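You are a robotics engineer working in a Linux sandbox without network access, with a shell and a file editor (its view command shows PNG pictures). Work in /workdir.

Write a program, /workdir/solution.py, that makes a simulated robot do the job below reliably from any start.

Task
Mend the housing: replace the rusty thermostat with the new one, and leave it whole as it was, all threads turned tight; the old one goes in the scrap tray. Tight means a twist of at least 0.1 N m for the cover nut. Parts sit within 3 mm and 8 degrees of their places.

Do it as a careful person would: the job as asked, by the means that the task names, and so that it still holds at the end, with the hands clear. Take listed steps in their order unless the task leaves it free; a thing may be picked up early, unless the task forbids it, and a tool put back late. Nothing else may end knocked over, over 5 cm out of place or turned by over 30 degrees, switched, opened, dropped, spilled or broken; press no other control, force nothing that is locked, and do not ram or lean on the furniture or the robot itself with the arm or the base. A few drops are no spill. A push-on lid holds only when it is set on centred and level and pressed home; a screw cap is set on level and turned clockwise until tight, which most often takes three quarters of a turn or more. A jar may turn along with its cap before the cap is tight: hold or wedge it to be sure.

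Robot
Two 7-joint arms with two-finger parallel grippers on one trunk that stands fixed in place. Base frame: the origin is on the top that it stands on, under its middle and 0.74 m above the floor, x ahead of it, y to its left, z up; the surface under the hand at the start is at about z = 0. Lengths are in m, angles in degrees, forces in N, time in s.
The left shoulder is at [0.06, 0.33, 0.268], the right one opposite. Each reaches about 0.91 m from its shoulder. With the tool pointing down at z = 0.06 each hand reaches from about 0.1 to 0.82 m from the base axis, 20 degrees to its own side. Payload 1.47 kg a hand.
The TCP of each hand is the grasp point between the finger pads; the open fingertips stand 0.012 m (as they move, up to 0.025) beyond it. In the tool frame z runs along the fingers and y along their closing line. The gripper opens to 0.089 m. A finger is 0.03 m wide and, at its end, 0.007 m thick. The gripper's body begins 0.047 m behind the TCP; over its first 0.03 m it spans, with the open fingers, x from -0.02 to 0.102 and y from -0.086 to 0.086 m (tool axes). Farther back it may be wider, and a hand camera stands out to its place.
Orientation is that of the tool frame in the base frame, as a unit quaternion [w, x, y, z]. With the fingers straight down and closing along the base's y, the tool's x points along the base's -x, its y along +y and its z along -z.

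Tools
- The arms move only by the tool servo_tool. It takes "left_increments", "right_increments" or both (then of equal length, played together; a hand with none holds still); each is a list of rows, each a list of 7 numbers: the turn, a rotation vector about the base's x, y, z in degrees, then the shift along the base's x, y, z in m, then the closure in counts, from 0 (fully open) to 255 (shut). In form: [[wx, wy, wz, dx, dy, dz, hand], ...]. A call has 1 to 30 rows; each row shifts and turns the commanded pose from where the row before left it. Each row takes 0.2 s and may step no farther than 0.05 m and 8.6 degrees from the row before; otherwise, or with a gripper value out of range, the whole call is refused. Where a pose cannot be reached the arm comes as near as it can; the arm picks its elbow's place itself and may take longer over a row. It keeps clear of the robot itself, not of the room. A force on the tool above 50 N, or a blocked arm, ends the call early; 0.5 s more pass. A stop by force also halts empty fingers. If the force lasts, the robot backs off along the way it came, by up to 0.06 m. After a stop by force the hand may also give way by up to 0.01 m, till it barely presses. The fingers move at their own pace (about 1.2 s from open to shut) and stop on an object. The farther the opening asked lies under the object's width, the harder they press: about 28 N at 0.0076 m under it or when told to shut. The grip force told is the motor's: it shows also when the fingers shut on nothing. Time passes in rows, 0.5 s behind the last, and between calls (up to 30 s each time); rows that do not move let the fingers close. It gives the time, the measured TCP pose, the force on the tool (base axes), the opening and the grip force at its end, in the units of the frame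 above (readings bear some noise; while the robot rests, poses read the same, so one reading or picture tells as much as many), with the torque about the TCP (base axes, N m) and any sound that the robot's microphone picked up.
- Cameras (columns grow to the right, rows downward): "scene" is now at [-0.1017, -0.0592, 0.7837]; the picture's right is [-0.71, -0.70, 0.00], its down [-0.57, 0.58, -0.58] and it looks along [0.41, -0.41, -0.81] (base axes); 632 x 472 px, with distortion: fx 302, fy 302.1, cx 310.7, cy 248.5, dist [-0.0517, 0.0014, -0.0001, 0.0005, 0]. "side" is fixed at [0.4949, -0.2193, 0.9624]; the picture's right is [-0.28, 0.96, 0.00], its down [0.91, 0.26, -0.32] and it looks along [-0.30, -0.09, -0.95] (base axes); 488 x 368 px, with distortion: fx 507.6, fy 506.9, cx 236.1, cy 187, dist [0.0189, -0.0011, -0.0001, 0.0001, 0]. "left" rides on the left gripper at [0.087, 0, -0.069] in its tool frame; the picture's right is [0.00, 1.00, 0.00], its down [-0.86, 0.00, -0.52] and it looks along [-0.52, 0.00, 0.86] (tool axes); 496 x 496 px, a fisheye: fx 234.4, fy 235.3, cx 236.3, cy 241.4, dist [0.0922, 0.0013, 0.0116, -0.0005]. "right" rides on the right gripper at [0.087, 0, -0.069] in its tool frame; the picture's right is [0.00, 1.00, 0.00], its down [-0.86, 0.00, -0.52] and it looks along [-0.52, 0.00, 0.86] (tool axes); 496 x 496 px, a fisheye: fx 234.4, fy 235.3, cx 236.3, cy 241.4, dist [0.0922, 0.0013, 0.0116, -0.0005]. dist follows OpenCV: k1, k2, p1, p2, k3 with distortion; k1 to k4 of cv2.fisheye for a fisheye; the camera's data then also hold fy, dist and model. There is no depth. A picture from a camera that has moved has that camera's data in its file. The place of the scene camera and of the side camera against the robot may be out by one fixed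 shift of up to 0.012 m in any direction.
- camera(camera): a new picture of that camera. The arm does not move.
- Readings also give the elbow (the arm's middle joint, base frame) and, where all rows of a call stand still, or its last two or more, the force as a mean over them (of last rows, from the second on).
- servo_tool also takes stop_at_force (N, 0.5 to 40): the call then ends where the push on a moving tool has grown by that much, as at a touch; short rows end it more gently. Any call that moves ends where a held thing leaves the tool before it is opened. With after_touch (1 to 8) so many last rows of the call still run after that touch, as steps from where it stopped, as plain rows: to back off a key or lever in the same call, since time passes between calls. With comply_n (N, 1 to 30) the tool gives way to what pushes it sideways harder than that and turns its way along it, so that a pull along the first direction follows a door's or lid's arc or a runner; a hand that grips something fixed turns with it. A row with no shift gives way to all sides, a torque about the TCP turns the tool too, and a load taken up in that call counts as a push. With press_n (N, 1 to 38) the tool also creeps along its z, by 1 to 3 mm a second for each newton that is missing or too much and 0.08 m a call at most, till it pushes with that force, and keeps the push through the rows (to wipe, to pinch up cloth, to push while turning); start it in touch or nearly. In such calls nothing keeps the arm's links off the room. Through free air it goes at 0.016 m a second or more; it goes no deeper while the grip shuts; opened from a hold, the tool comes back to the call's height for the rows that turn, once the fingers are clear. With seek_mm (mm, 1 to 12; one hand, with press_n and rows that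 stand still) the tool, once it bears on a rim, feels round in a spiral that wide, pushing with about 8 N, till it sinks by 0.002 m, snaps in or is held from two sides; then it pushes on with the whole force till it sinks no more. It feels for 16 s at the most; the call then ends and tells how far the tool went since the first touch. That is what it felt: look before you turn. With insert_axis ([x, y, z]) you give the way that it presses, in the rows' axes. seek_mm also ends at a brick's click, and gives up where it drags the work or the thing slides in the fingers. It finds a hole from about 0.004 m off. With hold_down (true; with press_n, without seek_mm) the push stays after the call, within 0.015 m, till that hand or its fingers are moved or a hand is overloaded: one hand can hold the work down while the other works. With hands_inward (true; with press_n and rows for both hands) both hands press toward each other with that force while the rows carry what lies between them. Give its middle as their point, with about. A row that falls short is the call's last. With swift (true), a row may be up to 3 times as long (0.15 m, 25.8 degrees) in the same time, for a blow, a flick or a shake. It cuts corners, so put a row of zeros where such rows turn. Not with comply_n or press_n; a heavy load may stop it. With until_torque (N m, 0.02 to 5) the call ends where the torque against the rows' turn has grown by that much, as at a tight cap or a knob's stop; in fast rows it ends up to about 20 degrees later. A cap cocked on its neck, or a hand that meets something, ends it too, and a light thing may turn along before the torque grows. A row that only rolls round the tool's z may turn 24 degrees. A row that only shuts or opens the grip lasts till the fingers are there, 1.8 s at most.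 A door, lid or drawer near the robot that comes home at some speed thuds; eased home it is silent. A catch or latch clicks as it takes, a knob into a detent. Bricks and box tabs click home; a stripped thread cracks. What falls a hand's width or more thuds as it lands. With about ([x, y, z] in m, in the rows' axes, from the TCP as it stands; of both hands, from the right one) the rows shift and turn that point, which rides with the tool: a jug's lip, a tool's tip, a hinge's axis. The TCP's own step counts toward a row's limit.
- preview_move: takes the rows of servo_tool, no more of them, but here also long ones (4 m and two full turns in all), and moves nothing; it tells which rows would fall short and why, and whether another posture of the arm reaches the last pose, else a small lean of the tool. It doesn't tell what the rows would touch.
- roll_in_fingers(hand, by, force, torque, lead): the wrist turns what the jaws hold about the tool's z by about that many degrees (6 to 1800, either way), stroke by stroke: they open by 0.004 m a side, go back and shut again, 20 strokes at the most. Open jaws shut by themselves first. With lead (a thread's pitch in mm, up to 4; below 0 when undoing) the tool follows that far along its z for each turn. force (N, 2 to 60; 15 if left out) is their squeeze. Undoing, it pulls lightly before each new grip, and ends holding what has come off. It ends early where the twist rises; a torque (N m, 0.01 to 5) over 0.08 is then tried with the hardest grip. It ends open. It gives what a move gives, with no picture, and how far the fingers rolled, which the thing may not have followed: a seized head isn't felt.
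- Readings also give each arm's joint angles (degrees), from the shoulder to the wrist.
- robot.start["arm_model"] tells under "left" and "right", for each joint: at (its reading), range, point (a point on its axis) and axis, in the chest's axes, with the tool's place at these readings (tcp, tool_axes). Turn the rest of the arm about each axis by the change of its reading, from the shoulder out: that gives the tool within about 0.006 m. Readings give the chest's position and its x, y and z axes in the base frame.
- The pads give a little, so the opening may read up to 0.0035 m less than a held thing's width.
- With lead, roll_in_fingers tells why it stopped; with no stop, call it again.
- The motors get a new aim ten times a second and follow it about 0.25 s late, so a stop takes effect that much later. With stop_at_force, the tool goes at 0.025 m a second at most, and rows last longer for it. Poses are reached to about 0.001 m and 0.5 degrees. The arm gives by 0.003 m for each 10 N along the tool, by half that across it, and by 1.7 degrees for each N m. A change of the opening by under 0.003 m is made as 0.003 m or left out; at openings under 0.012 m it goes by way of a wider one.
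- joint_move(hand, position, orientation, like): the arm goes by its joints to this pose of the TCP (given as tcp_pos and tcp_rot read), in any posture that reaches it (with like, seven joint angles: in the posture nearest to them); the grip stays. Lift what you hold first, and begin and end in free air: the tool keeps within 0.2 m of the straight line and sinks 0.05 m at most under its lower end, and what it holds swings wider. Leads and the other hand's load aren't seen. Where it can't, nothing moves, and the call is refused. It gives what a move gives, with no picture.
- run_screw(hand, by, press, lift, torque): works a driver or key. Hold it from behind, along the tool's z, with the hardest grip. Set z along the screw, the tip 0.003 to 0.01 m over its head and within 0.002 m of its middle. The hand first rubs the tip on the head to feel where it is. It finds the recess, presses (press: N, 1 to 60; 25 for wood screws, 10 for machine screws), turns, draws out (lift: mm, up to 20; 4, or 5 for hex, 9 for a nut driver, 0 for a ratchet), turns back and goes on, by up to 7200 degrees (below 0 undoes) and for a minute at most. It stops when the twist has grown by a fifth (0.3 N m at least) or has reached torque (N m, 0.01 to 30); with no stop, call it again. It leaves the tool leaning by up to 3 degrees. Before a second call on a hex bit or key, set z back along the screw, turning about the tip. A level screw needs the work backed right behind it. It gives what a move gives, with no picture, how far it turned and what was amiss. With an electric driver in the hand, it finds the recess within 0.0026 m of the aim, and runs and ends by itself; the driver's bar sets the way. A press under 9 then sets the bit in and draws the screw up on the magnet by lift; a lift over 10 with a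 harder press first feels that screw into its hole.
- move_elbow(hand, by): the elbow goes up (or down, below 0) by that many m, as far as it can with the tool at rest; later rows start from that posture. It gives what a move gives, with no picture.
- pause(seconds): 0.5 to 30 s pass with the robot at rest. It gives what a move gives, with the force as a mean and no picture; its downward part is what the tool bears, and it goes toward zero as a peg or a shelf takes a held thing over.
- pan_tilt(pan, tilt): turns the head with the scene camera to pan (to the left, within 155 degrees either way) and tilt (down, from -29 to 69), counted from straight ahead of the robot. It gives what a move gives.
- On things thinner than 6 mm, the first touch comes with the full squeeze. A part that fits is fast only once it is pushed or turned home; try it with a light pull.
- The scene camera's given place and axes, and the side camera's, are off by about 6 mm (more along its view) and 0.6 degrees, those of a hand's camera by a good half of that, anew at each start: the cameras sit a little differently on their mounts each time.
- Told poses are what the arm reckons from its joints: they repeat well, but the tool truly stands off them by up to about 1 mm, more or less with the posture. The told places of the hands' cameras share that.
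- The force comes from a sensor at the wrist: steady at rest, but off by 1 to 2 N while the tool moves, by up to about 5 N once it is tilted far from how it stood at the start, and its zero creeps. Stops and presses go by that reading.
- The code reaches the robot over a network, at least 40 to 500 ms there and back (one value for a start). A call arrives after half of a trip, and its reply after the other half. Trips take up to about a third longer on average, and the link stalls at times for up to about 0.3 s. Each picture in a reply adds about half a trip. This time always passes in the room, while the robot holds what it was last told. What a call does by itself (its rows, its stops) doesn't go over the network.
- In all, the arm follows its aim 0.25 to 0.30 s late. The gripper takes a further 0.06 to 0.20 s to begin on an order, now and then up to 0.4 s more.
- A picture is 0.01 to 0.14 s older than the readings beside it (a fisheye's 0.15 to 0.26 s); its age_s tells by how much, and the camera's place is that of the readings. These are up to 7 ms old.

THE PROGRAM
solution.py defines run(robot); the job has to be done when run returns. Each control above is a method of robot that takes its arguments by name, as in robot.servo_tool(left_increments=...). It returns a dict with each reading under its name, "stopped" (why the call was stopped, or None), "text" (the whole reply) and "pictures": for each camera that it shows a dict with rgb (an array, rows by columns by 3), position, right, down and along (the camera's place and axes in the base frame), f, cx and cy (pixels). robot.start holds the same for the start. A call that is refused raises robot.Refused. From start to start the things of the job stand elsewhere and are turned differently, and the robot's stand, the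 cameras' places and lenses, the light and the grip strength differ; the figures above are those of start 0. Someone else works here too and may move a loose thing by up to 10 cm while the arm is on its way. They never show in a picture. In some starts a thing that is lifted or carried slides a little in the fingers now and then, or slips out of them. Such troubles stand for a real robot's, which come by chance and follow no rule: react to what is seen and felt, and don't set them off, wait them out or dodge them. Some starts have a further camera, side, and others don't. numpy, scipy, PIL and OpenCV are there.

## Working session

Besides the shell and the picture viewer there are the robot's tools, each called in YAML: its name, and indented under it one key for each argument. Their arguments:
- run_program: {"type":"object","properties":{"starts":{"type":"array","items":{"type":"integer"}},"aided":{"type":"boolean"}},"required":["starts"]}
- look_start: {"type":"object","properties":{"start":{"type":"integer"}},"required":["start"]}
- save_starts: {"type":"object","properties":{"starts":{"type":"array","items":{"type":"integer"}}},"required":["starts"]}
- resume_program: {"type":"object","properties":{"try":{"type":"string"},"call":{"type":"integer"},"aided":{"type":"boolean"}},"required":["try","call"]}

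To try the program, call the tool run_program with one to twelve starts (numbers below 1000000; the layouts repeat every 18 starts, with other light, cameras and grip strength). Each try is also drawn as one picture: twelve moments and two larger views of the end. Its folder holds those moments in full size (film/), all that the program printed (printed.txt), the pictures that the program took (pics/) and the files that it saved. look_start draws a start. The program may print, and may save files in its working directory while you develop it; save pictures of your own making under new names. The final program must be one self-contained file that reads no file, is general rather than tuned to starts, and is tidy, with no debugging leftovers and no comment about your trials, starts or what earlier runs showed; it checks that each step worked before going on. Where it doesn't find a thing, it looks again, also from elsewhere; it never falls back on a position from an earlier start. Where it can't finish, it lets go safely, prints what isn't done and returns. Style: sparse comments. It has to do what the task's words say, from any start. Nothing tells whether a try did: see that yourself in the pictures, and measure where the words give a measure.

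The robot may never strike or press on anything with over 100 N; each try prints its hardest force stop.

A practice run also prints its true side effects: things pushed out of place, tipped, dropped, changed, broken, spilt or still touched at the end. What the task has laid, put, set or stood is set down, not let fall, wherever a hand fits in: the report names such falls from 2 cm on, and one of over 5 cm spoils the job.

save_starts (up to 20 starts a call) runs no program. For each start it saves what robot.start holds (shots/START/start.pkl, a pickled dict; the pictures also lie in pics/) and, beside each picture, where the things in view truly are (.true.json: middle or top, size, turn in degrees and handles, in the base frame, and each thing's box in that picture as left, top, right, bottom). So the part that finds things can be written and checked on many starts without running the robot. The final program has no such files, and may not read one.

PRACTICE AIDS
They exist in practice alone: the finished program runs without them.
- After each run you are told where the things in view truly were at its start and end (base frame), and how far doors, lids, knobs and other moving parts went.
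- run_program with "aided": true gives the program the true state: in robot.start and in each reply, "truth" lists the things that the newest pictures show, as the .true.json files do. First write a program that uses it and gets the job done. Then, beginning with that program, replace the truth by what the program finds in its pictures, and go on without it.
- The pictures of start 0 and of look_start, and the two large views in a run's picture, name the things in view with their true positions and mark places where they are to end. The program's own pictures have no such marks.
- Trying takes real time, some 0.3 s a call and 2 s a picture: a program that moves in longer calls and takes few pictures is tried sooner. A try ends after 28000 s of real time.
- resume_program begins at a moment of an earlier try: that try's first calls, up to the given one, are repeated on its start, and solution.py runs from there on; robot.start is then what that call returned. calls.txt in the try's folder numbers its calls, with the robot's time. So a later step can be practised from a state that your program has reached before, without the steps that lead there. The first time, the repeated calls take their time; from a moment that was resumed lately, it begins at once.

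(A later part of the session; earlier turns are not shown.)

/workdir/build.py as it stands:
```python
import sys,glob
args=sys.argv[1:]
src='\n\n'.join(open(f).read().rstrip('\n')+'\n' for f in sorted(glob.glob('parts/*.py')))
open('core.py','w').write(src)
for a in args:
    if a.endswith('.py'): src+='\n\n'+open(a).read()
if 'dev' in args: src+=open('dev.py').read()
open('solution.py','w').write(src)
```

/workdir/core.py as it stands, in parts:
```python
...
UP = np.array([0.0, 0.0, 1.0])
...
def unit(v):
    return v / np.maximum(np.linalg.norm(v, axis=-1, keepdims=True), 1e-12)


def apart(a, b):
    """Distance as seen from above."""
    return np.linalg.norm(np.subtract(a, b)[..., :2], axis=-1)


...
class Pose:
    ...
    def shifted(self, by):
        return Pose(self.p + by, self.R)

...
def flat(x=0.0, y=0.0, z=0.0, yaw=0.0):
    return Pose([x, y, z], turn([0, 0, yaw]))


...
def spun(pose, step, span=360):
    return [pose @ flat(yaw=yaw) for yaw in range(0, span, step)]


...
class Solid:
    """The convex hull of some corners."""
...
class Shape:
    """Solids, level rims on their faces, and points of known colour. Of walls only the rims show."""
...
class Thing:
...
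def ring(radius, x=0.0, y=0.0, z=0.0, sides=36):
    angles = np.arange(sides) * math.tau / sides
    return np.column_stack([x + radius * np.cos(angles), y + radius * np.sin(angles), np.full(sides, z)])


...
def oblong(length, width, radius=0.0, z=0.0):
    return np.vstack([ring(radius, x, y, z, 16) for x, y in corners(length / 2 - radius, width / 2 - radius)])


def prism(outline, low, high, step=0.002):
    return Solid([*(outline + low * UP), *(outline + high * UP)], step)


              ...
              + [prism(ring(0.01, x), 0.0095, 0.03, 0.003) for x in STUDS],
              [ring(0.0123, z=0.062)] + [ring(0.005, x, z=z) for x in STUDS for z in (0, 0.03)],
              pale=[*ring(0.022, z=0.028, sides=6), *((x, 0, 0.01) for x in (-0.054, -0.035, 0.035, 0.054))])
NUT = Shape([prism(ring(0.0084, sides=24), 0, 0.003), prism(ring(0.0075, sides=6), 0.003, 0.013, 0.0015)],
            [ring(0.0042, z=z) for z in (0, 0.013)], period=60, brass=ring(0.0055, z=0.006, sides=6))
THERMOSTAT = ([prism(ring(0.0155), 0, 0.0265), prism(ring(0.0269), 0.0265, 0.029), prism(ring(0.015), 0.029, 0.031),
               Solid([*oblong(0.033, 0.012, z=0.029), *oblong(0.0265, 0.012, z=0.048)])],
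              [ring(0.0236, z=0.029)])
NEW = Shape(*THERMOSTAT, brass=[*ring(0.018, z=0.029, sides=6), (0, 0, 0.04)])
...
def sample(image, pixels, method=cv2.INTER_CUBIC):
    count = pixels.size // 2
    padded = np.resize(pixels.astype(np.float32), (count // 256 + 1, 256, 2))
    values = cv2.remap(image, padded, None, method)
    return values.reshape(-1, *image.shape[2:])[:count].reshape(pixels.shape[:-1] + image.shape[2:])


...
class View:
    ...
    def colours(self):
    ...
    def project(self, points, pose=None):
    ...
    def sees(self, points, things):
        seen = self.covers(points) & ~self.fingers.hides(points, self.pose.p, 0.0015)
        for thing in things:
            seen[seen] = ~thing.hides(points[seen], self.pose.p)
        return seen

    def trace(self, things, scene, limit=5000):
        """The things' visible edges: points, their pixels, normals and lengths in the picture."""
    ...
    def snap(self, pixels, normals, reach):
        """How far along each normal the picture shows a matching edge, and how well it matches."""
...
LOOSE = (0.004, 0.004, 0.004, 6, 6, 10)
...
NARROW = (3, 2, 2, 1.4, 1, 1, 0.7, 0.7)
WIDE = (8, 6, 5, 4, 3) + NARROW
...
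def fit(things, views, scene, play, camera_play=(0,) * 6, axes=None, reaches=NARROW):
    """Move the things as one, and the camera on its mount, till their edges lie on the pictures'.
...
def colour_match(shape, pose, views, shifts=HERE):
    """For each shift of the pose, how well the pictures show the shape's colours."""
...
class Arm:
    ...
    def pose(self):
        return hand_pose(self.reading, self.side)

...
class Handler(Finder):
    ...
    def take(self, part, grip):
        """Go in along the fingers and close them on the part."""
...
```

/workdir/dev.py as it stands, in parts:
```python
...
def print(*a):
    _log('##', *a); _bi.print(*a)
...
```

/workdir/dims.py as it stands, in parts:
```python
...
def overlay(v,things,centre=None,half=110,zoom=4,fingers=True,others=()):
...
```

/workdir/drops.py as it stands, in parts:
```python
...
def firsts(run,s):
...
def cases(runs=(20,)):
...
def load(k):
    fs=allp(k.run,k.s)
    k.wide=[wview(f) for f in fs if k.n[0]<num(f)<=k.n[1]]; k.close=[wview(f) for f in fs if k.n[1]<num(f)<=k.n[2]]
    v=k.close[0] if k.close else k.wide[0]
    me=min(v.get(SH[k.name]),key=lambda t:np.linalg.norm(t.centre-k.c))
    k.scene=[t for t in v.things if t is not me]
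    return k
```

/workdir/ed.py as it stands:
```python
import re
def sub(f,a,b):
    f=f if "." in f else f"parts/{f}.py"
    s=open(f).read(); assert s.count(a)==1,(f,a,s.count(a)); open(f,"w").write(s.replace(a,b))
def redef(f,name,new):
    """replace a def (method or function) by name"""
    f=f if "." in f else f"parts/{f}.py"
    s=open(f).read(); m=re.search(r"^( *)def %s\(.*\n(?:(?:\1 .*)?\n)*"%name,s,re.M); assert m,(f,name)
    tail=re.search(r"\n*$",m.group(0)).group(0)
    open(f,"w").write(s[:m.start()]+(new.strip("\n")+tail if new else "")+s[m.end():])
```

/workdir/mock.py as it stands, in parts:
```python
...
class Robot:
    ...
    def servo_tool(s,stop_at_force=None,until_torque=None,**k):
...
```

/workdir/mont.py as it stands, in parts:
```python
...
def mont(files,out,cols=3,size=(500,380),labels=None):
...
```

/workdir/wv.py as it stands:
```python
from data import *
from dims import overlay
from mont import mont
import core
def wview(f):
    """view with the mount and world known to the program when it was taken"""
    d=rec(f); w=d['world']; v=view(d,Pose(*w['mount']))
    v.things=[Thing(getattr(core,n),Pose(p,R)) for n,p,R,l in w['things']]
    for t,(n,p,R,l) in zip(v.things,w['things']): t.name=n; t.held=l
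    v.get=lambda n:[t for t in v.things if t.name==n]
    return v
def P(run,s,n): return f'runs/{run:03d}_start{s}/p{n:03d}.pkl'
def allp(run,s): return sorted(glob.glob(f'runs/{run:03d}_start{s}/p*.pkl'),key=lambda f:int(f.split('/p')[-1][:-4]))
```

View /workdir/tmp/a.png

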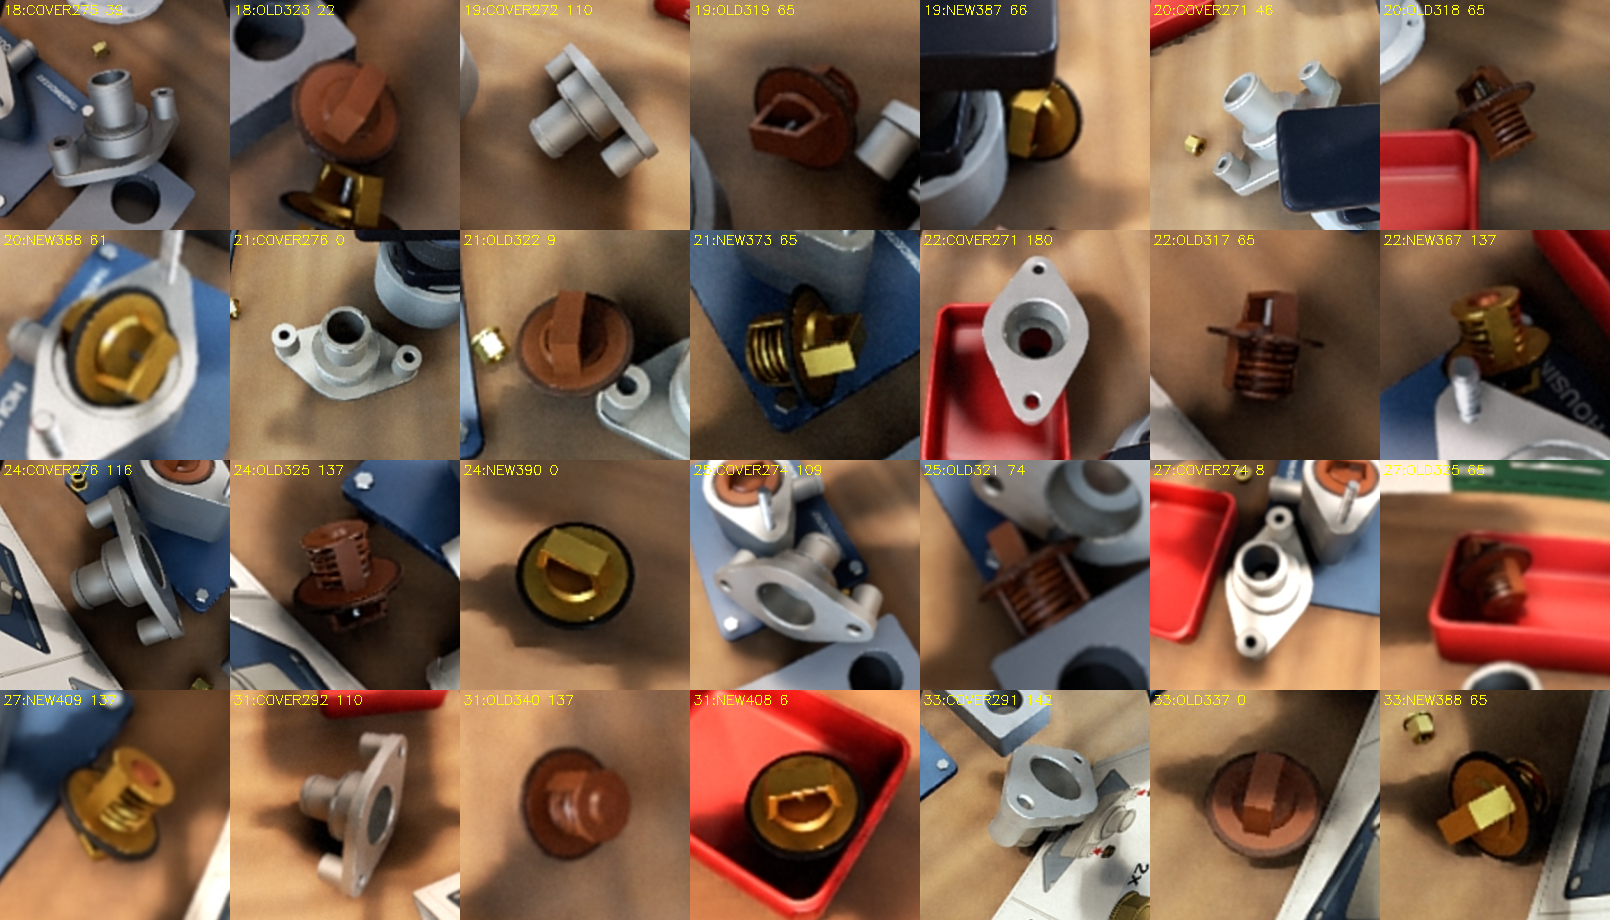

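```bash
cd /workdir && python3 - <<'E'
from ed import *
sub('07_models','[ring(0.0123, z=0.062)] + [ring','[ring(0.0123, z=0.062), ring(0.0215)] + [ring')
E
python3 build.py dev; cat > tmp/pose1.py <<'E'
import sys; sys.path.insert(0,'/workdir')
from drops import *
from multiprocessing import Pool
@functools.cache
def attitudes(shape):
    hull = ConvexHull(shape.points - shape.centre)
    faces = -hull.equations[np.argsort(-hull.equations[:, 3]), :3]
    ups = [UP]
    for up in [*faces, *unit(np.array(list(itertools.product(range(-3, 4), repeat=3))) + 0.01)]:
        if max((pose(up) @ np.transpose(ups)).max() for pose in spun(Pose(), shape.period)) < 0.96:
            ups.append(up)
    tips = [Pose(R=Rotation.align_vectors(UP, up)[0].as_matrix()) @ Pose(-shape.centre) for up in ups]
    return [flat(yaw=yaw) @ tip for tip in tips for yaw in range(0, 360, 12)]
def rank(shape,lead,views,scene,blur):
    spots=lead+0.0015*np.array(list(itertools.product(range(-10,11),repeat=3)))
    A=attitudes(shape); out=[]; pre=[]
    for v in views:
        moves=np.round(v.project(spots)-v.project(lead)).astype(int)@[8,8*v.rgb.shape[1]]
        em=cv2.GaussianBlur(v.edge_map,(0,0),blur) if blur else v.edge_map
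        pre.append((*np.unique(moves,return_inverse=True),em.ravel()))
    for a in A:
        t=Thing(shape,a.shifted(lead)); found=0; total=10
        for v,(moves,inv,em) in zip(views,pre):
            _,px,nm,L=v.trace([t],[],150)
            layer=np.round(np.arctan2(nm[:,1],nm[:,0])*8/math.pi).astype(int)%8
            cells=np.round(px).astype(int)@[8,8*v.rgb.shape[1]]+layer
            found=found+(em.take(cells+moves[:,None],mode='clip')@L)[inv]; total+=L.sum()
        out.append((found.max()/total,a.shifted(spots[found.argmax()])))
    return sorted(out,key=lambda x:-x[0])
def one(k):
    load(k); rng=np.random.default_rng(k.n[0]); lead=k.c+rng.uniform(-.008,.008,3)
    t0=time.time(); R=rank(k.shape,lead,k.close,k.scene,float(sys.argv[1])); t1=time.time()
    res=[]
    for i,(sc,p) in enumerate(R[:16]):
        t=Thing(k.shape,p); a=fit([t],k.close,k.scene,(.004,.004,.004,10,10,10),reaches=WIDE[2:] if k.shape is not NUT else NARROW); res.append((a,i,t))
    a,i,t=max(res,key=lambda r:r[0])
    ok=lambda t:np.linalg.norm(t.centre-k.c)<.0025 and abs(t.pose.tilt-k.tilt)<(5 if k.shape is not NUT else 10)
    good=[r for r in res if ok(r[2])]; bad=[r[0] for r in res if not ok(r[2])]
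    return f"{k.id:12} {'ok ' if ok(t) else 'BAD'} nv{len(k.close)} tilt {k.tilt:3} got {t.pose.tilt:4.0f} err {np.linalg.norm(t.centre-k.c)*1e3:4.1f} like {a:.2f} col {colour_match(k.shape,t.pose,k.close)[0]:.2f} first good {good[0][1] if good else -1} ngood {len(good)} bestbad {max(bad,default=0):.2f} n{len(R)} t {t1-t0:.0f}+{time.time()-t1:.0f}",(k.id,t.pose.p,t.pose.R)
if __name__=='__main__':
    out={}
    with Pool(2) as p:
        for l,r in p.imap(one,cases()): print(l,flush=True); out[r[0]]=r[1:]
    pickle.dump(out,open('tmp/poses.pkl','wb'))
E
time python3 tmp/pose1.py 0
```

```text
18:NUT119    BAD nv3 tilt  99 got   21 err  2.3 like 0.44 col 0.41 first good -1 ngood 0 bestbad 0.44 n450 t 1+2
18:NUT228    ok  nv3 tilt  99 got   97 err  1.2 like 0.60 col 0.79 first good 0 ngood 6 bestbad 0.56 n450 t 1+2
18:COVER275  ok  nv3 tilt  39 got   40 err  0.5 like 0.66 col 0.94 first good 0 ngood 14 bestbad 0.38 n1440 t 7+4
18:OLD323    ok  nv3 tilt  22 got   21 err  1.1 like 0.63 col 0.86 first good 0 ngood 7 bestbad 0.47 n1410 t 6+3
19:NUT119    ok  nv3 tilt  95 got   95 err  1.6 like 0.55 col 0.65 first good 0 ngood 6 bestbad 0.45 n450 t 2+2
19:NUT226    BAD nv3 tilt  99 got   92 err  1.3 like 0.53 col 0.95 first good 0 ngood 4 bestbad 0.53 n450 t 1+2
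19:COVER272  ok  nv3 tilt 110 got  109 err  1.2 like 0.69 col 0.75 first good 0 ngood 10 bestbad 0.38 n1440 t 7+3
19:OLD319    ok  nv3 tilt  65 got   65 err  1.4 like 0.55 col 0.77 first good 0 ngood 11 bestbad 0.43 n1410 t 6+2
19:NEW387    ok  nv3 tilt  66 got   66 err  0.4 like 0.51 col 0.30 first good 0 ngood 12 bestbad 0.46 n1410 t 5+2
20:NUT118    ok  nv3 tilt 101 got   99 err  0.5 like 0.54 col 0.95 first good 0 ngood 4 bestbad 0.51 n450 t 1+2
20:NUT225    BAD nv3 tilt  95 got  101 err  1.1 like 0.59 col 0.93 first good -1 ngood 0 bestbad 0.59 n450 t 1+2
20:COVER271  ok  nv3 tilt  46 got   46 err  0.8 like 0.63 col 0.90 first good 0 ngood 12 bestbad 0.27 n1440 t 7+4
20:OLD318    ok  nv3 tilt  65 got   64 err  0.9 like 0.55 col 0.84 first good 0 ngood 8 bestbad 0.54 n1410 t 5+2
20:NEW388    ok  nv3 tilt  61 got   62 err  0.4 like 0.55 col 0.67 first good 0 ngood 8 bestbad 0.50 n1410 t 5+2
21:NUT121    ok  nv3 tilt  99 got   99 err  1.6 like 0.56 col 0.92 first good 0 ngood 5 bestbad 0.51 n450 t 1+2
21:NUT229    ok  nv3 tilt  95 got   95 err  1.4 like 0.60 col 0.95 first good 1 ngood 5 bestbad 0.59 n450 t 1+2
21:COVER276  ok  nv3 tilt   0 got    0 err  0.6 like 0.72 col 0.83 first good 0 ngood 16 bestbad 0.00 n1440 t 7+4
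21:OLD322    ok  nv3 tilt   9 got   10 err  0.3 like 0.65 col 0.83 first good 7 ngood 1 bestbad 0.48 n1410 t 5+2
21:NEW373    ok  nv3 tilt  65 got   65 err  0.6 like 0.63 col 0.54 first good 0 ngood 10 bestbad 0.44 n1410 t 6+3
22:NUT118    ok  nv3 tilt  95 got   92 err  1.1 like 0.53 col 0.95 first good 0 ngood 4 bestbad 0.41 n450 t 1+2
22:NUT225    ok  nv3 tilt  95 got   93 err  1.2 like 0.54 col 0.74 first good 0 ngood 4 bestbad 0.47 n450 t 1+2
22:COVER271  ok  nv3 tilt 180 got  180 err  0.6 like 0.73 col 0.94 first good 0 ngood 14 bestbad 0.50 n1440 t 7+3
22:OLD317    ok  nv3 tilt  65 got   65 err  0.4 like 0.55 col 0.83 first good 0 ngood 10 bestbad 0.45 n1410 t 6+3
22:NEW367    BAD nv3 tilt 137 got  139 err  3.3 like 0.47 col 0.57 first good -1 ngood 0 bestbad 0.47 n1410 t 5+3
23:NUT118    ok  nv3 tilt   0 got    3 err  0.9 like 0.65 col 0.92 first good 0 ngood 11 bestbad 0.54 n450 t 1+2
24:NUT121    ok  nv3 tilt   0 got    2 err  1.6 like 0.76 col 0.86 first good 0 ngood 16 bestbad 0.00 n450 t 1+2
24:NUT229    ok  nv3 tilt 101 got  101 err  2.0 like 0.59 col 0.95 first good 0 ngood 7 bestbad 0.54 n450 t 1+2
24:COVER276  ok  nv3 tilt 116 got  116 err  0.6 like 0.75 col 0.88 first good 0 ngood 9 bestbad 0.42 n1440 t 7+3
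24:OLD325    ok  nv3 tilt 137 got  138 err  1.7 like 0.45 col 0.95 first good 5 ngood 4 bestbad 0.44 n1410 t 5+3
24:NEW390    ok  nv3 tilt   0 got    1 err  0.8 like 0.80 col 0.95 first good 0 ngood 16 bestbad 0.00 n1410 t 6+3
25:NUT117    BAD nv3 tilt  93 got   85 err  0.7 like 0.55 col 0.90 first good 0 ngood 3 bestbad 0.55 n450 t 1+2
25:NUT225    ok  nv3 tilt   0 got    3 err  1.9 like 0.59 col 0.91 first good 0 ngood 12 bestbad 0.51 n450 t 1+2
25:COVER274  ok  nv3 tilt 109 got  109 err  1.6 like 0.59 col 0.90 first good 0 ngood 7 bestbad 0.38 n1440 t 7+3
25:OLD321    ok  nv3 tilt  74 got   75 err  0.7 like 0.47 col 0.81 first good 0 ngood 8 bestbad 0.35 n1410 t 6+2
27:NUT121    ok  nv3 tilt 101 got  101 err  1.9 like 0.51 col 0.94 first good 0 ngood 3 bestbad 0.42 n450 t 1+2
27:NUT228    ok  nv3 tilt 180 got  179 err  0.9 like 0.77 col 0.94 first good 0 ngood 10 bestbad 0.75 n450 t 1+2
27:COVER274  ok  nv3 tilt   8 got    8 err  0.8 like 0.64 col 0.88 first good 0 ngood 12 bestbad 0.31 n1440 t 7+4
27:OLD325    ok  nv3 tilt  65 got   64 err  1.2 like 0.42 col 0.65 first good 2 ngood 4 bestbad 0.37 n1410 t 5+2
27:NEW409    ok  nv3 tilt 137 got  138 err  2.3 like 0.49 col 0.73 first good 0 ngood 8 bestbad 0.46 n1410 t 6+3
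31:NUT137    ok  nv3 tilt 101 got   99 err  2.0 like 0.43 col 0.89 first good 2 ngood 1 bestbad 0.35 n450 t 1+2
31:NUT245    ok  nv3 tilt  95 got   93 err  1.7 like 0.44 col 0.65 first good 4 ngood 2 bestbad 0.43 n450 t 1+2
31:COVER292  ok  nv3 tilt 110 got  109 err  0.8 like 0.62 col 0.24 first good 0 ngood 6 bestbad 0.35 n1440 t 7+4
31:OLD340    ok  nv3 tilt 137 got  137 err  1.4 like 0.50 col 0.95 first good 0 ngood 16 bestbad 0.00 n1410 t 6+2
31:NEW408    ok  nv3 tilt   6 got    7 err  0.5 like 0.71 col 0.84 first good 0 ngood 15 bestbad 0.49 n1410 t 6+3
33:NUT123    ok  nv3 tilt  93 got   94 err  1.2 like 0.63 col 0.95 first good 0 ngood 10 bestbad 0.55 n450 t 1+2
33:NUT232    ok  nv3 tilt 180 got  179 err  1.0 like 0.79 col 0.83 first good 0 ngood 16 bestbad 0.00 n450 t 1+2
33:COVER291  ok  nv3 tilt 142 got  142 err  0.6 like 0.70 col 0.88 first good 0 ngood 7 bestbad 0.43 n1440 t 7+3
33:OLD337    ok  nv3 tilt   0 got    0 err  0.4 like 0.73 col 0.71 first good 0 ngood 15 bestbad 0.50 n1410 t 5+2
33:NEW388    ok  nv3 tilt  65 got   65 err  0.2 like 0.64 col 0.65 first good 0 ngood 13 bestbad 0.36 n1410 t 5+3
real	2m41.864s
user	5m10.783s
sys	0m1.564s
```

```bash
cd /workdir; python3 - <<'E'
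from drops import *
PP=pickle.load(open('tmp/poses.pkl','rb'))
ims=[];L=[]
for k in cases():
    if k.id not in('22:NEW367','27:NEW409','33:NEW388','22:OLD317'): continue
    load(k); t=Thing(k.shape,Pose(*PP[k.id]))
    for v in k.close:
        ims.append(overlay(v,[t],k.c,45,4.4,False,k.scene)); L.append(f'{k.id} {k.tilt}')
mont([ims[i] for i in (0,3,6,9,1,4,7,10,2,5,8,11)],'tmp/a.png',4,(396,396))
E
```

```text
(no output)
```

View /workdir/tmp/a.png

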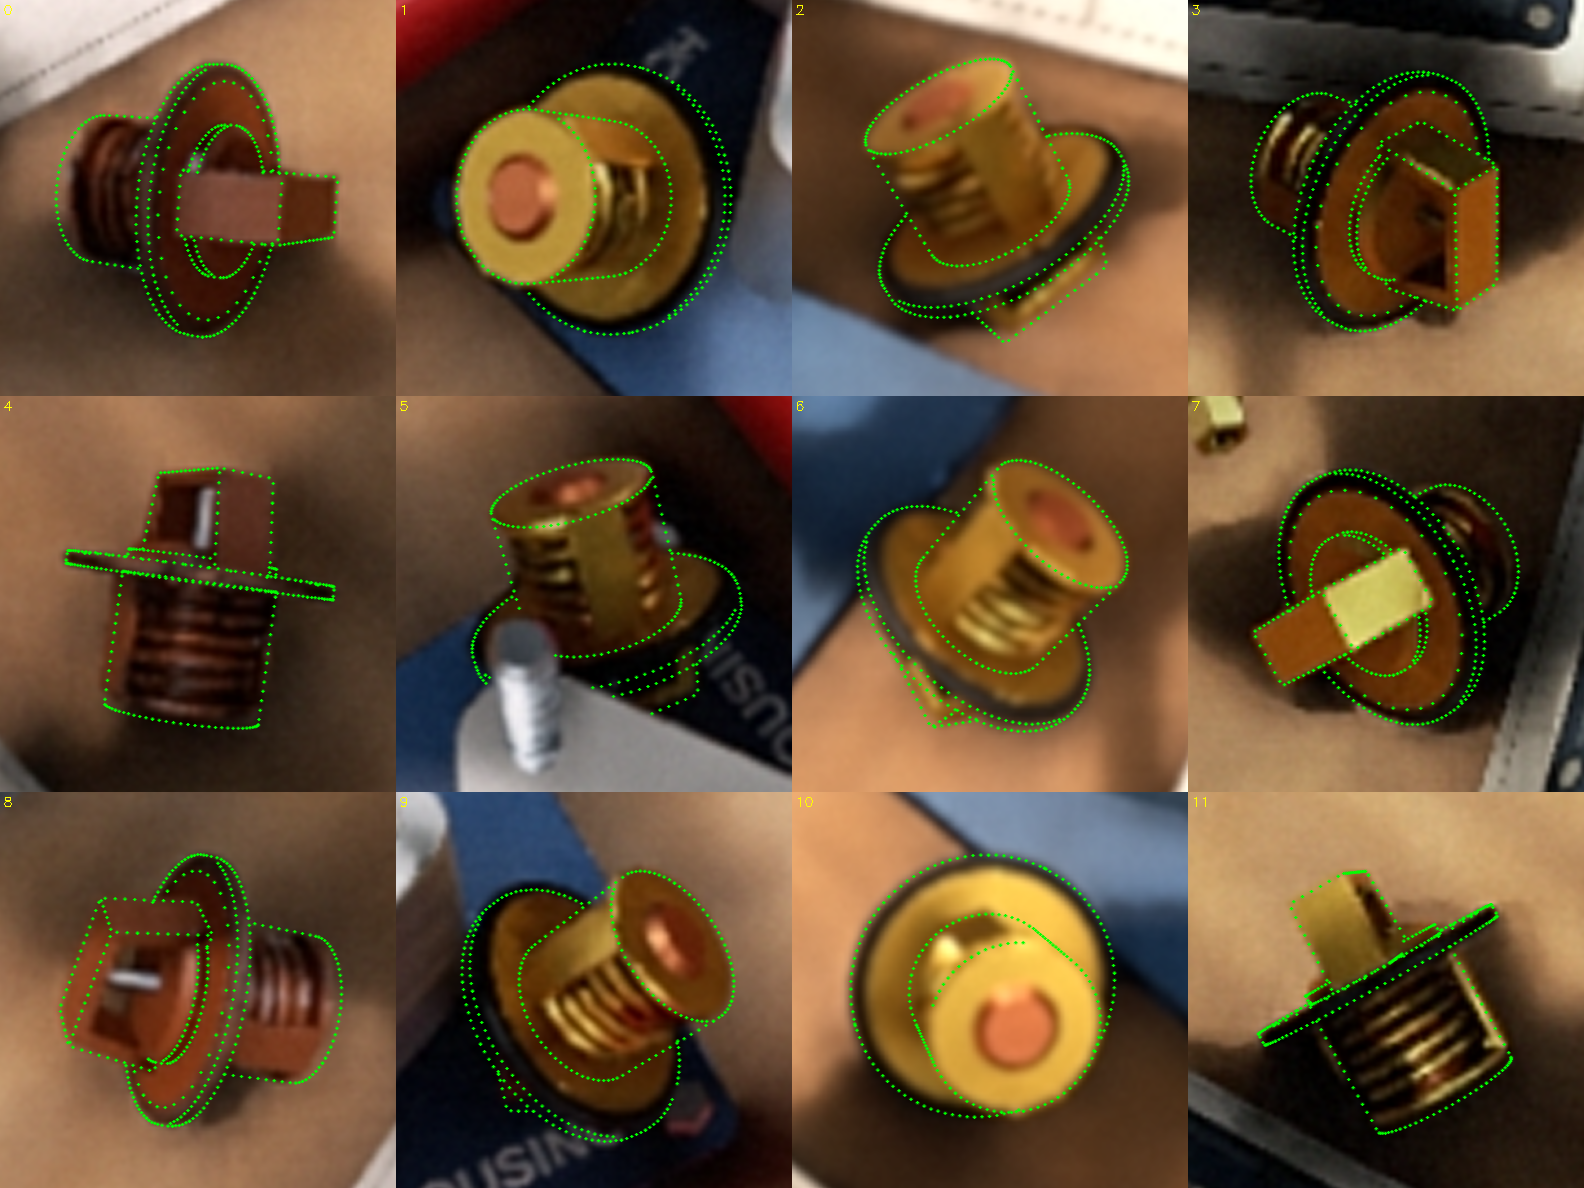

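```bash
cd /workdir && cat > tmp/statfit.py <<'E'
import sys; sys.path.insert(0,'/workdir')
from drops import *
PP=pickle.load(open('tmp/poses.pkl','rb'))
K=[load(k) for k in cases() if 'thermo' in k.name]
for k in K: k.pose=Pose(*PP[k.id]); k.pose=k.pose.shifted(k.c-k.pose(NEW.centre))
D=dict(tb=.0155,z0=.002,f0=.025,f1=.029,R=.0269,ri=.0236,rb=.0236,pel=.007,pz=.0005,dr=.015,dz=.031)
def make(**k):
    d=type('d',(),{**D,**k})
    return Shape([prism(ring(d.tb),d.z0,d.f0+.0015),prism(ring(d.R),d.f0,d.f1),prism(ring(d.dr),d.f1,d.dz),Solid([*oblong(0.033, 0.012, z=0.029), *oblong(0.0265, 0.012, z=0.048)])],[ring(d.ri,z=d.f1),ring(d.rb,z=d.f0),ring(d.pel,z=d.pz)])
def score(shape,reach=.7):
    f=n=0
    for k in K:
        for v in k.close:
            _,px,nm,L=v.trace([Thing(shape,k.pose)],k.scene); f+=v.snap(px,nm,reach)[1]@L; n+=L.sum()
    return f/n
for it in range(3):
    S=make(); E=[]
    for k in K:
        t=Thing(S,k.pose); a=fit([t],k.close,k.scene,LOOSE); k.pose=t.pose; E.append((a,np.linalg.norm(t.pose([0,0,.024])-k.c)*1e3,abs(t.pose.tilt-k.tilt)))
    E=np.array(E); print(E.mean(0),E[:,0].round(2),E[:,1].round(1))
    if it==2: break
    for key in D:
        vals=D[key]+.0005*np.arange(-3,4); sc=np.array([score(make(**{key:x})) for x in vals]); D[key]=round(float(vals[sc.argmax()]),4)
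        print(key,D[key],((sc-sc.max())*100).round(1))
        if D['dz']-D['f1']<.0017: D['dz']=D['f1']+.0017
print(D)
E
python3 tmp/statfit.py
```

```text
[0.58930423 0.82052289 0.8940326 ] [0.62 0.54 0.53 0.56 0.53 0.65 0.66 0.53 0.54 0.56 0.8  0.46 0.45 0.56
 0.51 0.72 0.72 0.67] [1.  1.6 0.5 0.8 0.9 0.3 0.8 0.5 1.1 0.8 0.7 1.  0.9 0.8 1.7 0.5 0.4 0.3]
tb 0.0155 [-1.4 -0.9 -0.3  0.  -0.4 -1.2 -2.1]
z0 0.002 [-2.1 -1.2 -0.2  0.  -0.6 -1.3 -1.6]
f0 0.026 [-4.8 -4.  -3.1 -1.7 -0.4  0.  -0.4]
f1 0.029 [-6.1 -2.7 -0.3  0.  -2.3 -5.4 -7.8]
R 0.0269 [ -7.6  -4.5  -1.    0.   -2.7  -7.1 -10.7]
ri 0.0236 [-7.9 -6.2 -2.6  0.  -1.8 -5.6 -7.7]
rb 0.0236 [-2.  -1.3 -0.5  0.  -0.4 -1.3 -2.1]
pel 0.0055 [ 0.  -0.1 -0.2 -0.2 -0.2 -0.1 -0.2]
pz -0.0005 [-0.   0.  -0.  -0.1 -0.2 -0.2 -0.1]
dr 0.015 [-1.6 -1.2 -0.4  0.  -0.4 -1.8 -3.2]
dz 0.031 [-1.3 -0.3 -0.1  0.  -0.2 -0.6 -0.9]
[0.6104142  0.74939753 0.63287552] [0.63 0.56 0.54 0.59 0.56 0.65 0.67 0.57 0.57 0.61 0.8  0.49 0.48 0.6
 0.58 0.71 0.73 0.67] [1.  1.5 0.5 0.7 0.9 0.3 0.7 0.5 0.9 0.7 0.8 0.9 0.7 0.7 1.4 0.5 0.4 0.2]
tb 0.0155 [-1.  -0.6 -0.1  0.  -0.5 -1.4 -2.2]
z0 0.002 [-2.2 -1.4 -0.5  0.  -0.3 -1.  -1.3]
f0 0.026 [-4.1 -2.9 -1.1  0.  -0.1 -1.2 -2.9]
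f1 0.029 [-6.2 -2.9 -0.7  0.  -1.9 -5.1 -7.7]
R 0.0269 [ -7.9  -4.6  -0.9   0.   -2.8  -7.3 -10.8]
ri 0.0236 [-7.9 -6.2 -2.6  0.  -1.8 -5.7 -7.7]
rb 0.0236 [-2.4 -1.8 -0.7  0.  -0.4 -1.6 -2.5]
pel 0.0055 [-0.2 -0.2 -0.1  0.  -0.1 -0.2 -0.4]
pz 0.0 [-0.5 -0.3 -0.2 -0.   0.  -0.1 -0.2]
dr 0.015 [-1.5 -1.2 -0.4  0.  -0.4 -1.8 -3.2]
dz 0.031 [-1.3 -0.3 -0.2  0.  -0.1 -0.6 -0.9]
[0.61093707 0.74035719 0.75774759] [0.63 0.56 0.53 0.59 0.55 0.65 0.67 0.57 0.58 0.61 0.8  0.49 0.47 0.6
 0.58 0.71 0.73 0.67] [1.  1.5 0.5 0.7 0.9 0.3 0.7 0.5 0.8 0.7 0.8 1.  0.7 0.8 1.3 0.5 0.4 0.2]
{'tb': 0.0155, 'z0': 0.002, 'f0': 0.026, 'f1': 0.029, 'R': 0.0269, 'ri': 0.0236, 'rb': 0.0236, 'pel': 0.0055, 'pz': 0.0, 'dr': 0.015, 'dz': 0.031}
```

```bash
cd /workdir && python3 - <<'E'
from ed import *
sub('07_models','prism(ring(0.0155), 0, 0.0265), prism(ring(0.0269), 0.0265, 0.029)','prism(ring(0.0155), 0.002, 0.0275), prism(ring(0.0269), 0.026, 0.029)')
sub('07_models','[ring(0.0236, z=0.029)])','[ring(0.0236, z=0.029), ring(0.0236, z=0.026), ring(0.006)])')
E
python3 build.py dev; cat > tmp/lead1.py <<'E'
import sys; sys.path.insert(0,'/workdir')
from drops import *
from multiprocessing import Pool
from scipy import ndimage
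SPACE=np.stack(np.mgrid[-0.08:0.6:0.006,-0.7:0.7:0.006,0.004:0.12:0.008],axis=-1)
def tint(colour,views,scene):
    P=SPACE.reshape(-1,3); f=0;n=0
    for v in views:
        seen=v.sees(P,scene); f=f+seen*np.log(.1+sample(v.colours[colour],v.project(P),cv2.INTER_LINEAR)); n=n+seen
    return np.exp((f+.5*np.log(.1))/(n+.5)).reshape(SPACE.shape[:3])-.1
def one(k):
    load(k); t0=time.time(); colour,=k.shape.colours
    g=tint(colour,k.wide,k.scene); b=tint(colour,firsts(k.run,k.s),[])
    out=f'{k.id:12} d {apart(k.c,k.at):.2f} vis {sum(v.sees(k.c[None],k.scene)[0] for v in k.wide)}'
    for mode in (0,1,2):
        bb=ndimage.maximum_filter(b,3) if mode==2 else b
        G=ndimage.gaussian_filter((g-bb*(mode>0)).clip(0),0.3*k.shape.radius/np.array([.006,.006,.008]),mode='constant').ravel(); P=SPACE.reshape(-1,3); top=G.max()
        for i in range(12):
            p=P[G.argmax()]; sc=G.max()
            if apart(p,k.c)<.025: break
            G[apart(P,p)<.045]=0
        else: i=-1
        out+=f' | r{i:2} {sc:.2f}/{top:.2f} xy {apart(p,k.c)*1e3:3.0f} z {(p-k.c)[2]*1e3:3.0f}'
    return out+f' t{time.time()-t0:.0f}'
if __name__=='__main__':
    with Pool(2) as p:
        for l in p.imap(one,cases()): print(l,flush=True)
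E
time python3 tmp/lead1.py
```

```text
18:NUT119    d 0.12 vis 3 | r 3 0.40/0.67 xy   1 z  -4 | r 1 0.40/0.55 xy   1 z  -4 | r 1 0.40/0.48 xy   1 z  -4 t3
18:NUT228    d 0.05 vis 3 | r 5 0.43/0.59 xy   3 z  -4 | r 3 0.43/0.53 xy   3 z  -4 | r 3 0.41/0.48 xy   3 z  -4 t2
18:COVER275  d 0.01 vis 3 | r 4 0.54/0.66 xy  19 z   6 | r 1 0.43/0.44 xy  11 z  -2 | r 2 0.31/0.40 xy  17 z -10 t2
18:OLD323    d 0.16 vis 3 | r 0 0.64/0.64 xy   4 z   2 | r 0 0.50/0.50 xy  15 z  26 | r 1 0.39/0.43 xy  15 z  26 t2
19:NUT119    d 0.02 vis 3 | r 1 0.58/0.68 xy   4 z   4 | r 0 0.52/0.52 xy   4 z   4 | r 0 0.49/0.49 xy   4 z   4 t2
19:NUT226    d 0.06 vis 3 | r 3 0.59/0.67 xy   3 z  -4 | r 1 0.59/0.63 xy   3 z  -4 | r 0 0.59/0.59 xy   3 z  -4 t3
19:COVER272  d 0.15 vis 3 | r11 0.39/0.66 xy  15 z  11 | r 2 0.39/0.40 xy  15 z  11 | r 0 0.38/0.38 xy  15 z  11 t2
19:OLD319    d 0.19 vis 3 | r 0 0.59/0.59 xy  10 z   5 | r 0 0.59/0.59 xy  10 z   5 | r 0 0.59/0.59 xy  10 z   5 t2
19:NEW387    d 0.15 vis 3 | r 1 0.42/0.44 xy  11 z  -3 | r 0 0.42/0.42 xy  11 z  -3 | r 0 0.42/0.42 xy  11 z  -3 t1
20:NUT118    d 0.13 vis 3 | r 1 0.61/0.68 xy   3 z   4 | r 0 0.61/0.61 xy   3 z   4 | r 0 0.61/0.61 xy   3 z   4 t2
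20:NUT225    d 0.07 vis 3 | r 5 0.57/0.68 xy   2 z   4 | r 3 0.57/0.58 xy   2 z   4 | r 2 0.57/0.58 xy   2 z   4 t2
20:COVER271  d 0.06 vis 3 | r 5 0.48/0.65 xy  17 z  -3 | r 0 0.46/0.46 xy  17 z  -3 | r 0 0.40/0.40 xy  20 z  -3 t2
20:OLD318    d 0.18 vis 3 | r 0 0.59/0.59 xy   2 z  -3 | r 0 0.56/0.56 xy   2 z  -3 | r 0 0.51/0.51 xy   4 z  -3 t1
20:NEW388    d 0.03 vis 3 | r 3 0.46/0.51 xy   3 z   4 | r 1 0.41/0.44 xy   3 z   4 | r 3 0.31/0.39 xy   3 z  12 t2
21:NUT121    d 0.01 vis 3 | r 2 0.64/0.68 xy   2 z   4 | r 0 0.64/0.64 xy   2 z   4 | r 0 0.64/0.64 xy   2 z   4 t3
21:NUT229    d 0.09 vis 3 | r 2 0.63/0.68 xy   2 z   4 | r 0 0.63/0.63 xy   2 z   4 | r 0 0.63/0.63 xy   2 z   4 t2
21:COVER276  d 0.18 vis 3 | r 1 0.45/0.49 xy  21 z   5 | r 0 0.45/0.45 xy  21 z   5 | r 0 0.45/0.45 xy  13 z  -3 t2
21:OLD322    d 0.02 vis 3 | r 0 0.46/0.46 xy  16 z   3 | r 0 0.46/0.46 xy  16 z   3 | r 0 0.46/0.46 xy  16 z   3 t2
21:NEW373    d 0.07 vis 3 | r-1 0.35/0.51 xy 396 z  -3 | r-1 0.31/0.39 xy 349 z   5 | r-1 0.27/0.39 xy  73 z  45 t2
22:NUT118    d 0.01 vis 3 | r-1 0.39/0.65 xy 422 z  36 | r 1 0.60/0.61 xy   1 z  -4 | r 0 0.60/0.60 xy   1 z  -4 t3
22:NUT225    d 0.09 vis 3 | r 1 0.47/0.58 xy   7 z  -4 | r 0 0.47/0.47 xy   7 z  -4 | r 0 0.47/0.47 xy   7 z  -4 t2
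22:COVER271  d 0.07 vis 3 | r 4 0.44/0.63 xy  11 z  17 | r 1 0.43/0.45 xy   8 z  17 | r 0 0.42/0.42 xy   9 z  17 t2
22:OLD317    d 0.14 vis 3 | r 0 0.65/0.65 xy   7 z   5 | r 0 0.61/0.61 xy   7 z  13 | r 0 0.58/0.58 xy   7 z   5 t2
22:NEW367    d 0.02 vis 3 | r 1 0.45/0.49 xy   8 z  14 | r 1 0.43/0.46 xy   8 z  14 | r 1 0.40/0.41 xy   8 z  14 t2
23:NUT118    d 0.01 vis 3 | r 0 0.60/0.60 xy   1 z  -3 | r 0 0.60/0.60 xy   1 z  -3 | r 0 0.60/0.60 xy   1 z  -3 t3
24:NUT121    d 0.01 vis 3 | r-1 0.39/0.67 xy 386 z  29 | r-1 0.39/0.59 xy 339 z  53 | r-1 0.39/0.58 xy 293 z  77 t3
24:NUT229    d 0.11 vis 3 | r-1 0.39/0.68 xy 448 z  68 | r-1 0.39/0.45 xy 469 z  60 | r-1 0.39/0.41 xy 338 z  92 t2
24:COVER276  d 0.13 vis 3 | r 2 0.47/0.54 xy  17 z  16 | r 0 0.44/0.44 xy  21 z  16 | r 0 0.39/0.39 xy  17 z   8 t2
24:OLD325    d 0.05 vis 3 | r 0 0.65/0.65 xy   8 z  -2 | r 0 0.61/0.61 xy   8 z  -2 | r 0 0.60/0.60 xy   8 z  -2 t2
24:NEW390    d 0.17 vis 3 | r 0 0.65/0.65 xy   3 z   4 | r 0 0.65/0.65 xy   3 z   4 | r 0 0.65/0.65 xy   3 z   4 t2
25:NUT117    d 0.07 vis 3 | r 2 0.55/0.62 xy  21 z  12 | r 1 0.54/0.59 xy  25 z  12 | r 1 0.49/0.53 xy  25 z  12 t3
25:NUT225    d 0.06 vis 3 | r 3 0.52/0.68 xy   5 z  -3 | r 2 0.52/0.58 xy   5 z  -3 | r 2 0.52/0.58 xy   5 z  -3 t2
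25:COVER274  d 0.05 vis 3 | r 0 0.50/0.50 xy  14 z  11 | r 0 0.35/0.35 xy  15 z   3 | r 0 0.25/0.25 xy  15 z   3 t2
25:OLD321    d 0.09 vis 3 | r 0 0.57/0.57 xy   6 z  -5 | r 1 0.43/0.43 xy   3 z  19 | r 2 0.32/0.42 xy   8 z  19 t2
27:NUT121    d 0.04 vis 3 | r 1 0.59/0.68 xy   3 z   4 | r 0 0.59/0.59 xy   3 z   4 | r 0 0.58/0.58 xy   3 z   4 t3
27:NUT228    d 0.02 vis 3 | r 2 0.40/0.67 xy   7 z   5 | r 2 0.40/0.45 xy   7 z   5 | r 1 0.40/0.44 xy   7 z   5 t3
27:COVER274  d 0.01 vis 3 | r 4 0.39/0.59 xy  17 z   6 | r 3 0.30/0.34 xy  10 z  -2 | r 6 0.24/0.32 xy  22 z -10 t2
27:OLD325    d 0.15 vis 3 | r 2 0.51/0.54 xy   4 z   9 | r 1 0.50/0.53 xy   4 z   9 | r 2 0.44/0.53 xy  10 z   9 t2
27:NEW409    d 0.05 vis 3 | r 0 0.50/0.50 xy   4 z  14 | r 0 0.50/0.50 xy   4 z  14 | r 0 0.50/0.50 xy   4 z  14 t2
31:NUT137    d 0.06 vis 3 | r 3 0.46/0.52 xy   2 z   4 | r 3 0.46/0.51 xy   2 z   4 | r 1 0.46/0.50 xy   2 z   4 t3
31:NUT245    d 0.10 vis 2 | r-1 0.39/0.65 xy 315 z 100 | r-1 0.39/0.57 xy 312 z 100 | r11 0.37/0.57 xy   3 z   4 t3
31:COVER292  d 0.13 vis 3 | r-1 0.30/0.55 xy 593 z  -5 | r 7 0.25/0.36 xy   9 z  11 | r 5 0.25/0.32 xy   9 z  11 t2
31:OLD340    d 0.11 vis 3 | r 0 0.66/0.66 xy   5 z   6 | r 0 0.66/0.66 xy   5 z   6 | r 0 0.66/0.66 xy   5 z   6 t2
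31:NEW408    d 0.05 vis 3 | r 0 0.45/0.45 xy   4 z   7 | r 0 0.45/0.45 xy   4 z   7 | r 0 0.45/0.45 xy   4 z   7 t1
33:NUT123    d 0.15 vis 3 | r 3 0.57/0.68 xy   3 z  -4 | r 2 0.57/0.59 xy   3 z  -4 | r 0 0.56/0.56 xy   3 z  -4 t3
33:NUT232    d 0.04 vis 3 | r10 0.45/0.68 xy   6 z   1 | r 8 0.45/0.60 xy   6 z   1 | r 7 0.45/0.58 xy   6 z   1 t3
33:COVER291  d 0.10 vis 3 | r 0 0.53/0.53 xy  11 z  50 | r-1 0.16/0.21 xy 349 z   2 | r-1 0.11/0.18 xy 279 z  26 t2
33:OLD337    d 0.14 vis 3 | r 1 0.34/0.37 xy  12 z   4 | r 1 0.34/0.36 xy  12 z   4 | r 1 0.33/0.34 xy  12 z   4 t2
33:NEW388    d 0.29 vis 1 | r 6 0.16/0.53 xy  13 z  -3 | r 4 0.16/0.45 xy  13 z  -3 | r 4 0.16/0.38 xy  13 z  -3 t2
real	0m54.449s
user	1m40.504s
sys	0m4.050s
```

```bash
cd /workdir && cat > tmp/lead2.py <<'E'
import sys; sys.path.insert(0,'/workdir'); sys.path.insert(0,'/workdir/tmp')
from lead1 import *
def prep(k):
    load(k); colour,=k.shape.colours
    return k.id,k.c,k.at,k.shape.radius,*(x.astype(np.float16) for x in(tint(colour,k.wide,k.scene),tint(colour,firsts(k.run,k.s),[])))
def ev(a):
    sub,dog,dist,zs,sg=a; R=[];E=[]
    P=SPACE.reshape(-1,3)
    for id,c,at,r,g,b in DATA:
        g=(g.astype(np.float32)-sub*b.astype(np.float32)).clip(0); s=sg*r/np.array([.006,.006,.008])
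        G=ndimage.gaussian_filter(g,s,mode='nearest')
        if dog: G=G-dog*ndimage.gaussian_filter(G,s*[3,3,0])
        G=G.ravel()/(1+(apart(P,at)/dist)**2+(P[:,2]/zs)**2)
        for i in range(10):
            p=P[G.argmax()]
            if apart(p,c)<.03: E.append(abs(p-c).max()); break
            G[apart(P,p)<.05]=-1
        else: i=10
        R.append(i)
    R=np.array(R); big=np.array(['NUT' not in d[0] for d in DATA])
    return a,''.join('%x'%x for x in R[big]),''.join('%x'%x for x in R[~big]),R[big].sum(),R[~big].sum(),np.percentile(E,[50,90,100]).round(3)
if __name__=='__main__':
    with Pool(2) as p: DATA=p.map(prep,cases())
    with Pool(2) as p:
        for l in p.imap(ev,itertools.product((0,.5,.8),(0,.5,.9),(.3,),(.15,),(.2,.3))): print(*l,flush=True)
E
time python3 tmp/lead2.py
```

```text
Still running in the background as job /tmp/bash_jobs.1000/15344b0c26ed (pid 5604).
```

```bash
cat /tmp/bash_jobs.1000/15344b0c26ed/stdout /tmp/bash_jobs.1000/15344b0c26ed/stderr | head; ps aux --sort=-%cpu | head -5; free -m
```

```text
USER       PID %CPU %MEM    VSZ   RSS TTY      STAT START   TIME COMMAND
root         1  0.4  0.3  65456 13608 ?        S<Ll Jan02   1:07 /process_api --firecracker-init --addr 0.0.0.0:2024 --max-ws-buffer-size 32768 --block-local-connections --log-vsock-port 5002 --control-vsock-port 5001 --listen-vsock-port 2024 --tcp-readiness-only --auth-required
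               total        used        free      shared  buff/cache   available
Mem:            3984        3040        1034          13          68         944
Swap:              0           0           0
```

```bash
kill -- -$(cat /tmp/bash_jobs.1000/15344b0c26ed/pid); cd /workdir; sed -i 's/^@functools.cache$/@functools.lru_cache(1)/' drops.py; sed -i 's/DATA=p.map(prep,cases())/DATA=list(p.imap(prep,cases()))/' tmp/lead2.py; time timeout 500 python3 tmp/lead2.py
```

```text
(0, 0, 0.3, 0.15, 0.2) 01300a0100a00000100010600009 110021010000410020020 42 15 [0.009 0.022 0.034]
(0, 0, 0.3, 0.15, 0.3) 0130000100a10000100110600009 120111010000311111244 34 25 [0.007 0.024 0.043]
(0, 0.5, 0.3, 0.15, 0.2) 01100a0100a01000100010400008 00a110000000400020010 38 19 [0.013 0.023 0.042]
(0, 0.5, 0.3, 0.15, 0.3) 0120000100a10000100110500008 10000000000a310020100 31 18 [0.005 0.022 0.043]
(0, 0.9, 0.3, 0.15, 0.2) 01020a0100a02000200000430006 10a110000001301020000 41 20 [0.013 0.028 0.042]
(0, 0.9, 0.3, 0.15, 0.3) 0110000100a00000100110220006 000000000001200020000 26 5 [0.006 0.025 0.043]
(0.5, 0, 0.3, 0.15, 0.2) 01000a0100a00000100010000007 11001000000a410010020 31 21 [0.009 0.023 0.042]
(0.5, 0, 0.3, 0.15, 0.3) 0000000100a00000100010100007 12001000000a310021222 21 27 [0.008 0.023 0.043]
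(0.5, 0.5, 0.3, 0.15, 0.2) 01000a0100200000100000000008 00a010000000200010000 23 14 [0.014 0.025 0.042]
(0.5, 0.5, 0.3, 0.15, 0.3) 0000000100a00000000010000005 00000000000a310010000 17 15 [0.006 0.022 0.043]
(0.5, 0.9, 0.3, 0.15, 0.2) 01010a0100201000100000020006 10a010000000201010000 25 16 [0.014 0.027 0.042]
(0.5, 0.9, 0.3, 0.15, 0.3) 0100000100a00000000010000006 000000000000100010000 19 2 [0.006 0.025 0.043]
(0.8, 0, 0.3, 0.15, 0.2) 0100070100200000100010000007 010010000000310010020 20 9 [0.009 0.022 0.042]
(0.8, 0, 0.3, 0.15, 0.3) 0000000100a00000000010000107 11001000000a310021112 20 24 [0.009 0.023 0.043]
(0.8, 0.5, 0.3, 0.15, 0.2) 01000a0100300000100000000007 000010000000200010000 23 4 [0.014 0.026 0.042]
(0.8, 0.5, 0.3, 0.15, 0.3) 0000000100a00000000010000105 00000000000a210010000 18 14 [0.007 0.025 0.043]
(0.8, 0.9, 0.3, 0.15, 0.2) 01010a0100200000100000010005 10a010000000201010000 22 16 [0.014 0.027 0.042]
(0.8, 0.9, 0.3, 0.15, 0.3) 0000000100a00000000000000105 000000000000000010000 17 1 [0.006 0.025 0.043]
real	0m59.265s
user	1m45.037s
sys	0m9.020s
```

```bash
cd /workdir && grep "^255 " runs/020_start23/log.txt | cut -c100-600; tail -2 runs/020_start23/calls.txt | cut -c1-200; cat > solution.py <<'E'
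def run(robot):
    print(robot.start["right_tcp_pos"])
    r = robot.servo_tool(right_increments=[[0,0,0,0,0,0.025,0]]*4)
    print(r["right_tcp_pos"], r["text"].split("\n")[-1][:300])
    r = robot.servo_tool(right_increments=[[0,0,0,0,0,-0.025,0]]*5)
    print(r["right_tcp_pos"], r["stopped"], r["text"].split("\n")[-1][:400], [k for k in r])
    r = robot.servo_tool(right_increments=[[0,0,0,0,0,0.025,0]]*4)
    print(r["right_tcp_pos"], r["text"].split("\n")[-1][:300])
E
```

```text
1 w 0.0888 0.1 j [170, -8, -67, 133, -10, 51, 7] right hand out of reach, approached as far as the arm can: row 3 (row 3: the arm would meet the robot's body; short by 0.017 m and 0.0 degrees)
254 518.0 s servo_tool
255 520.2 s servo_tool
```

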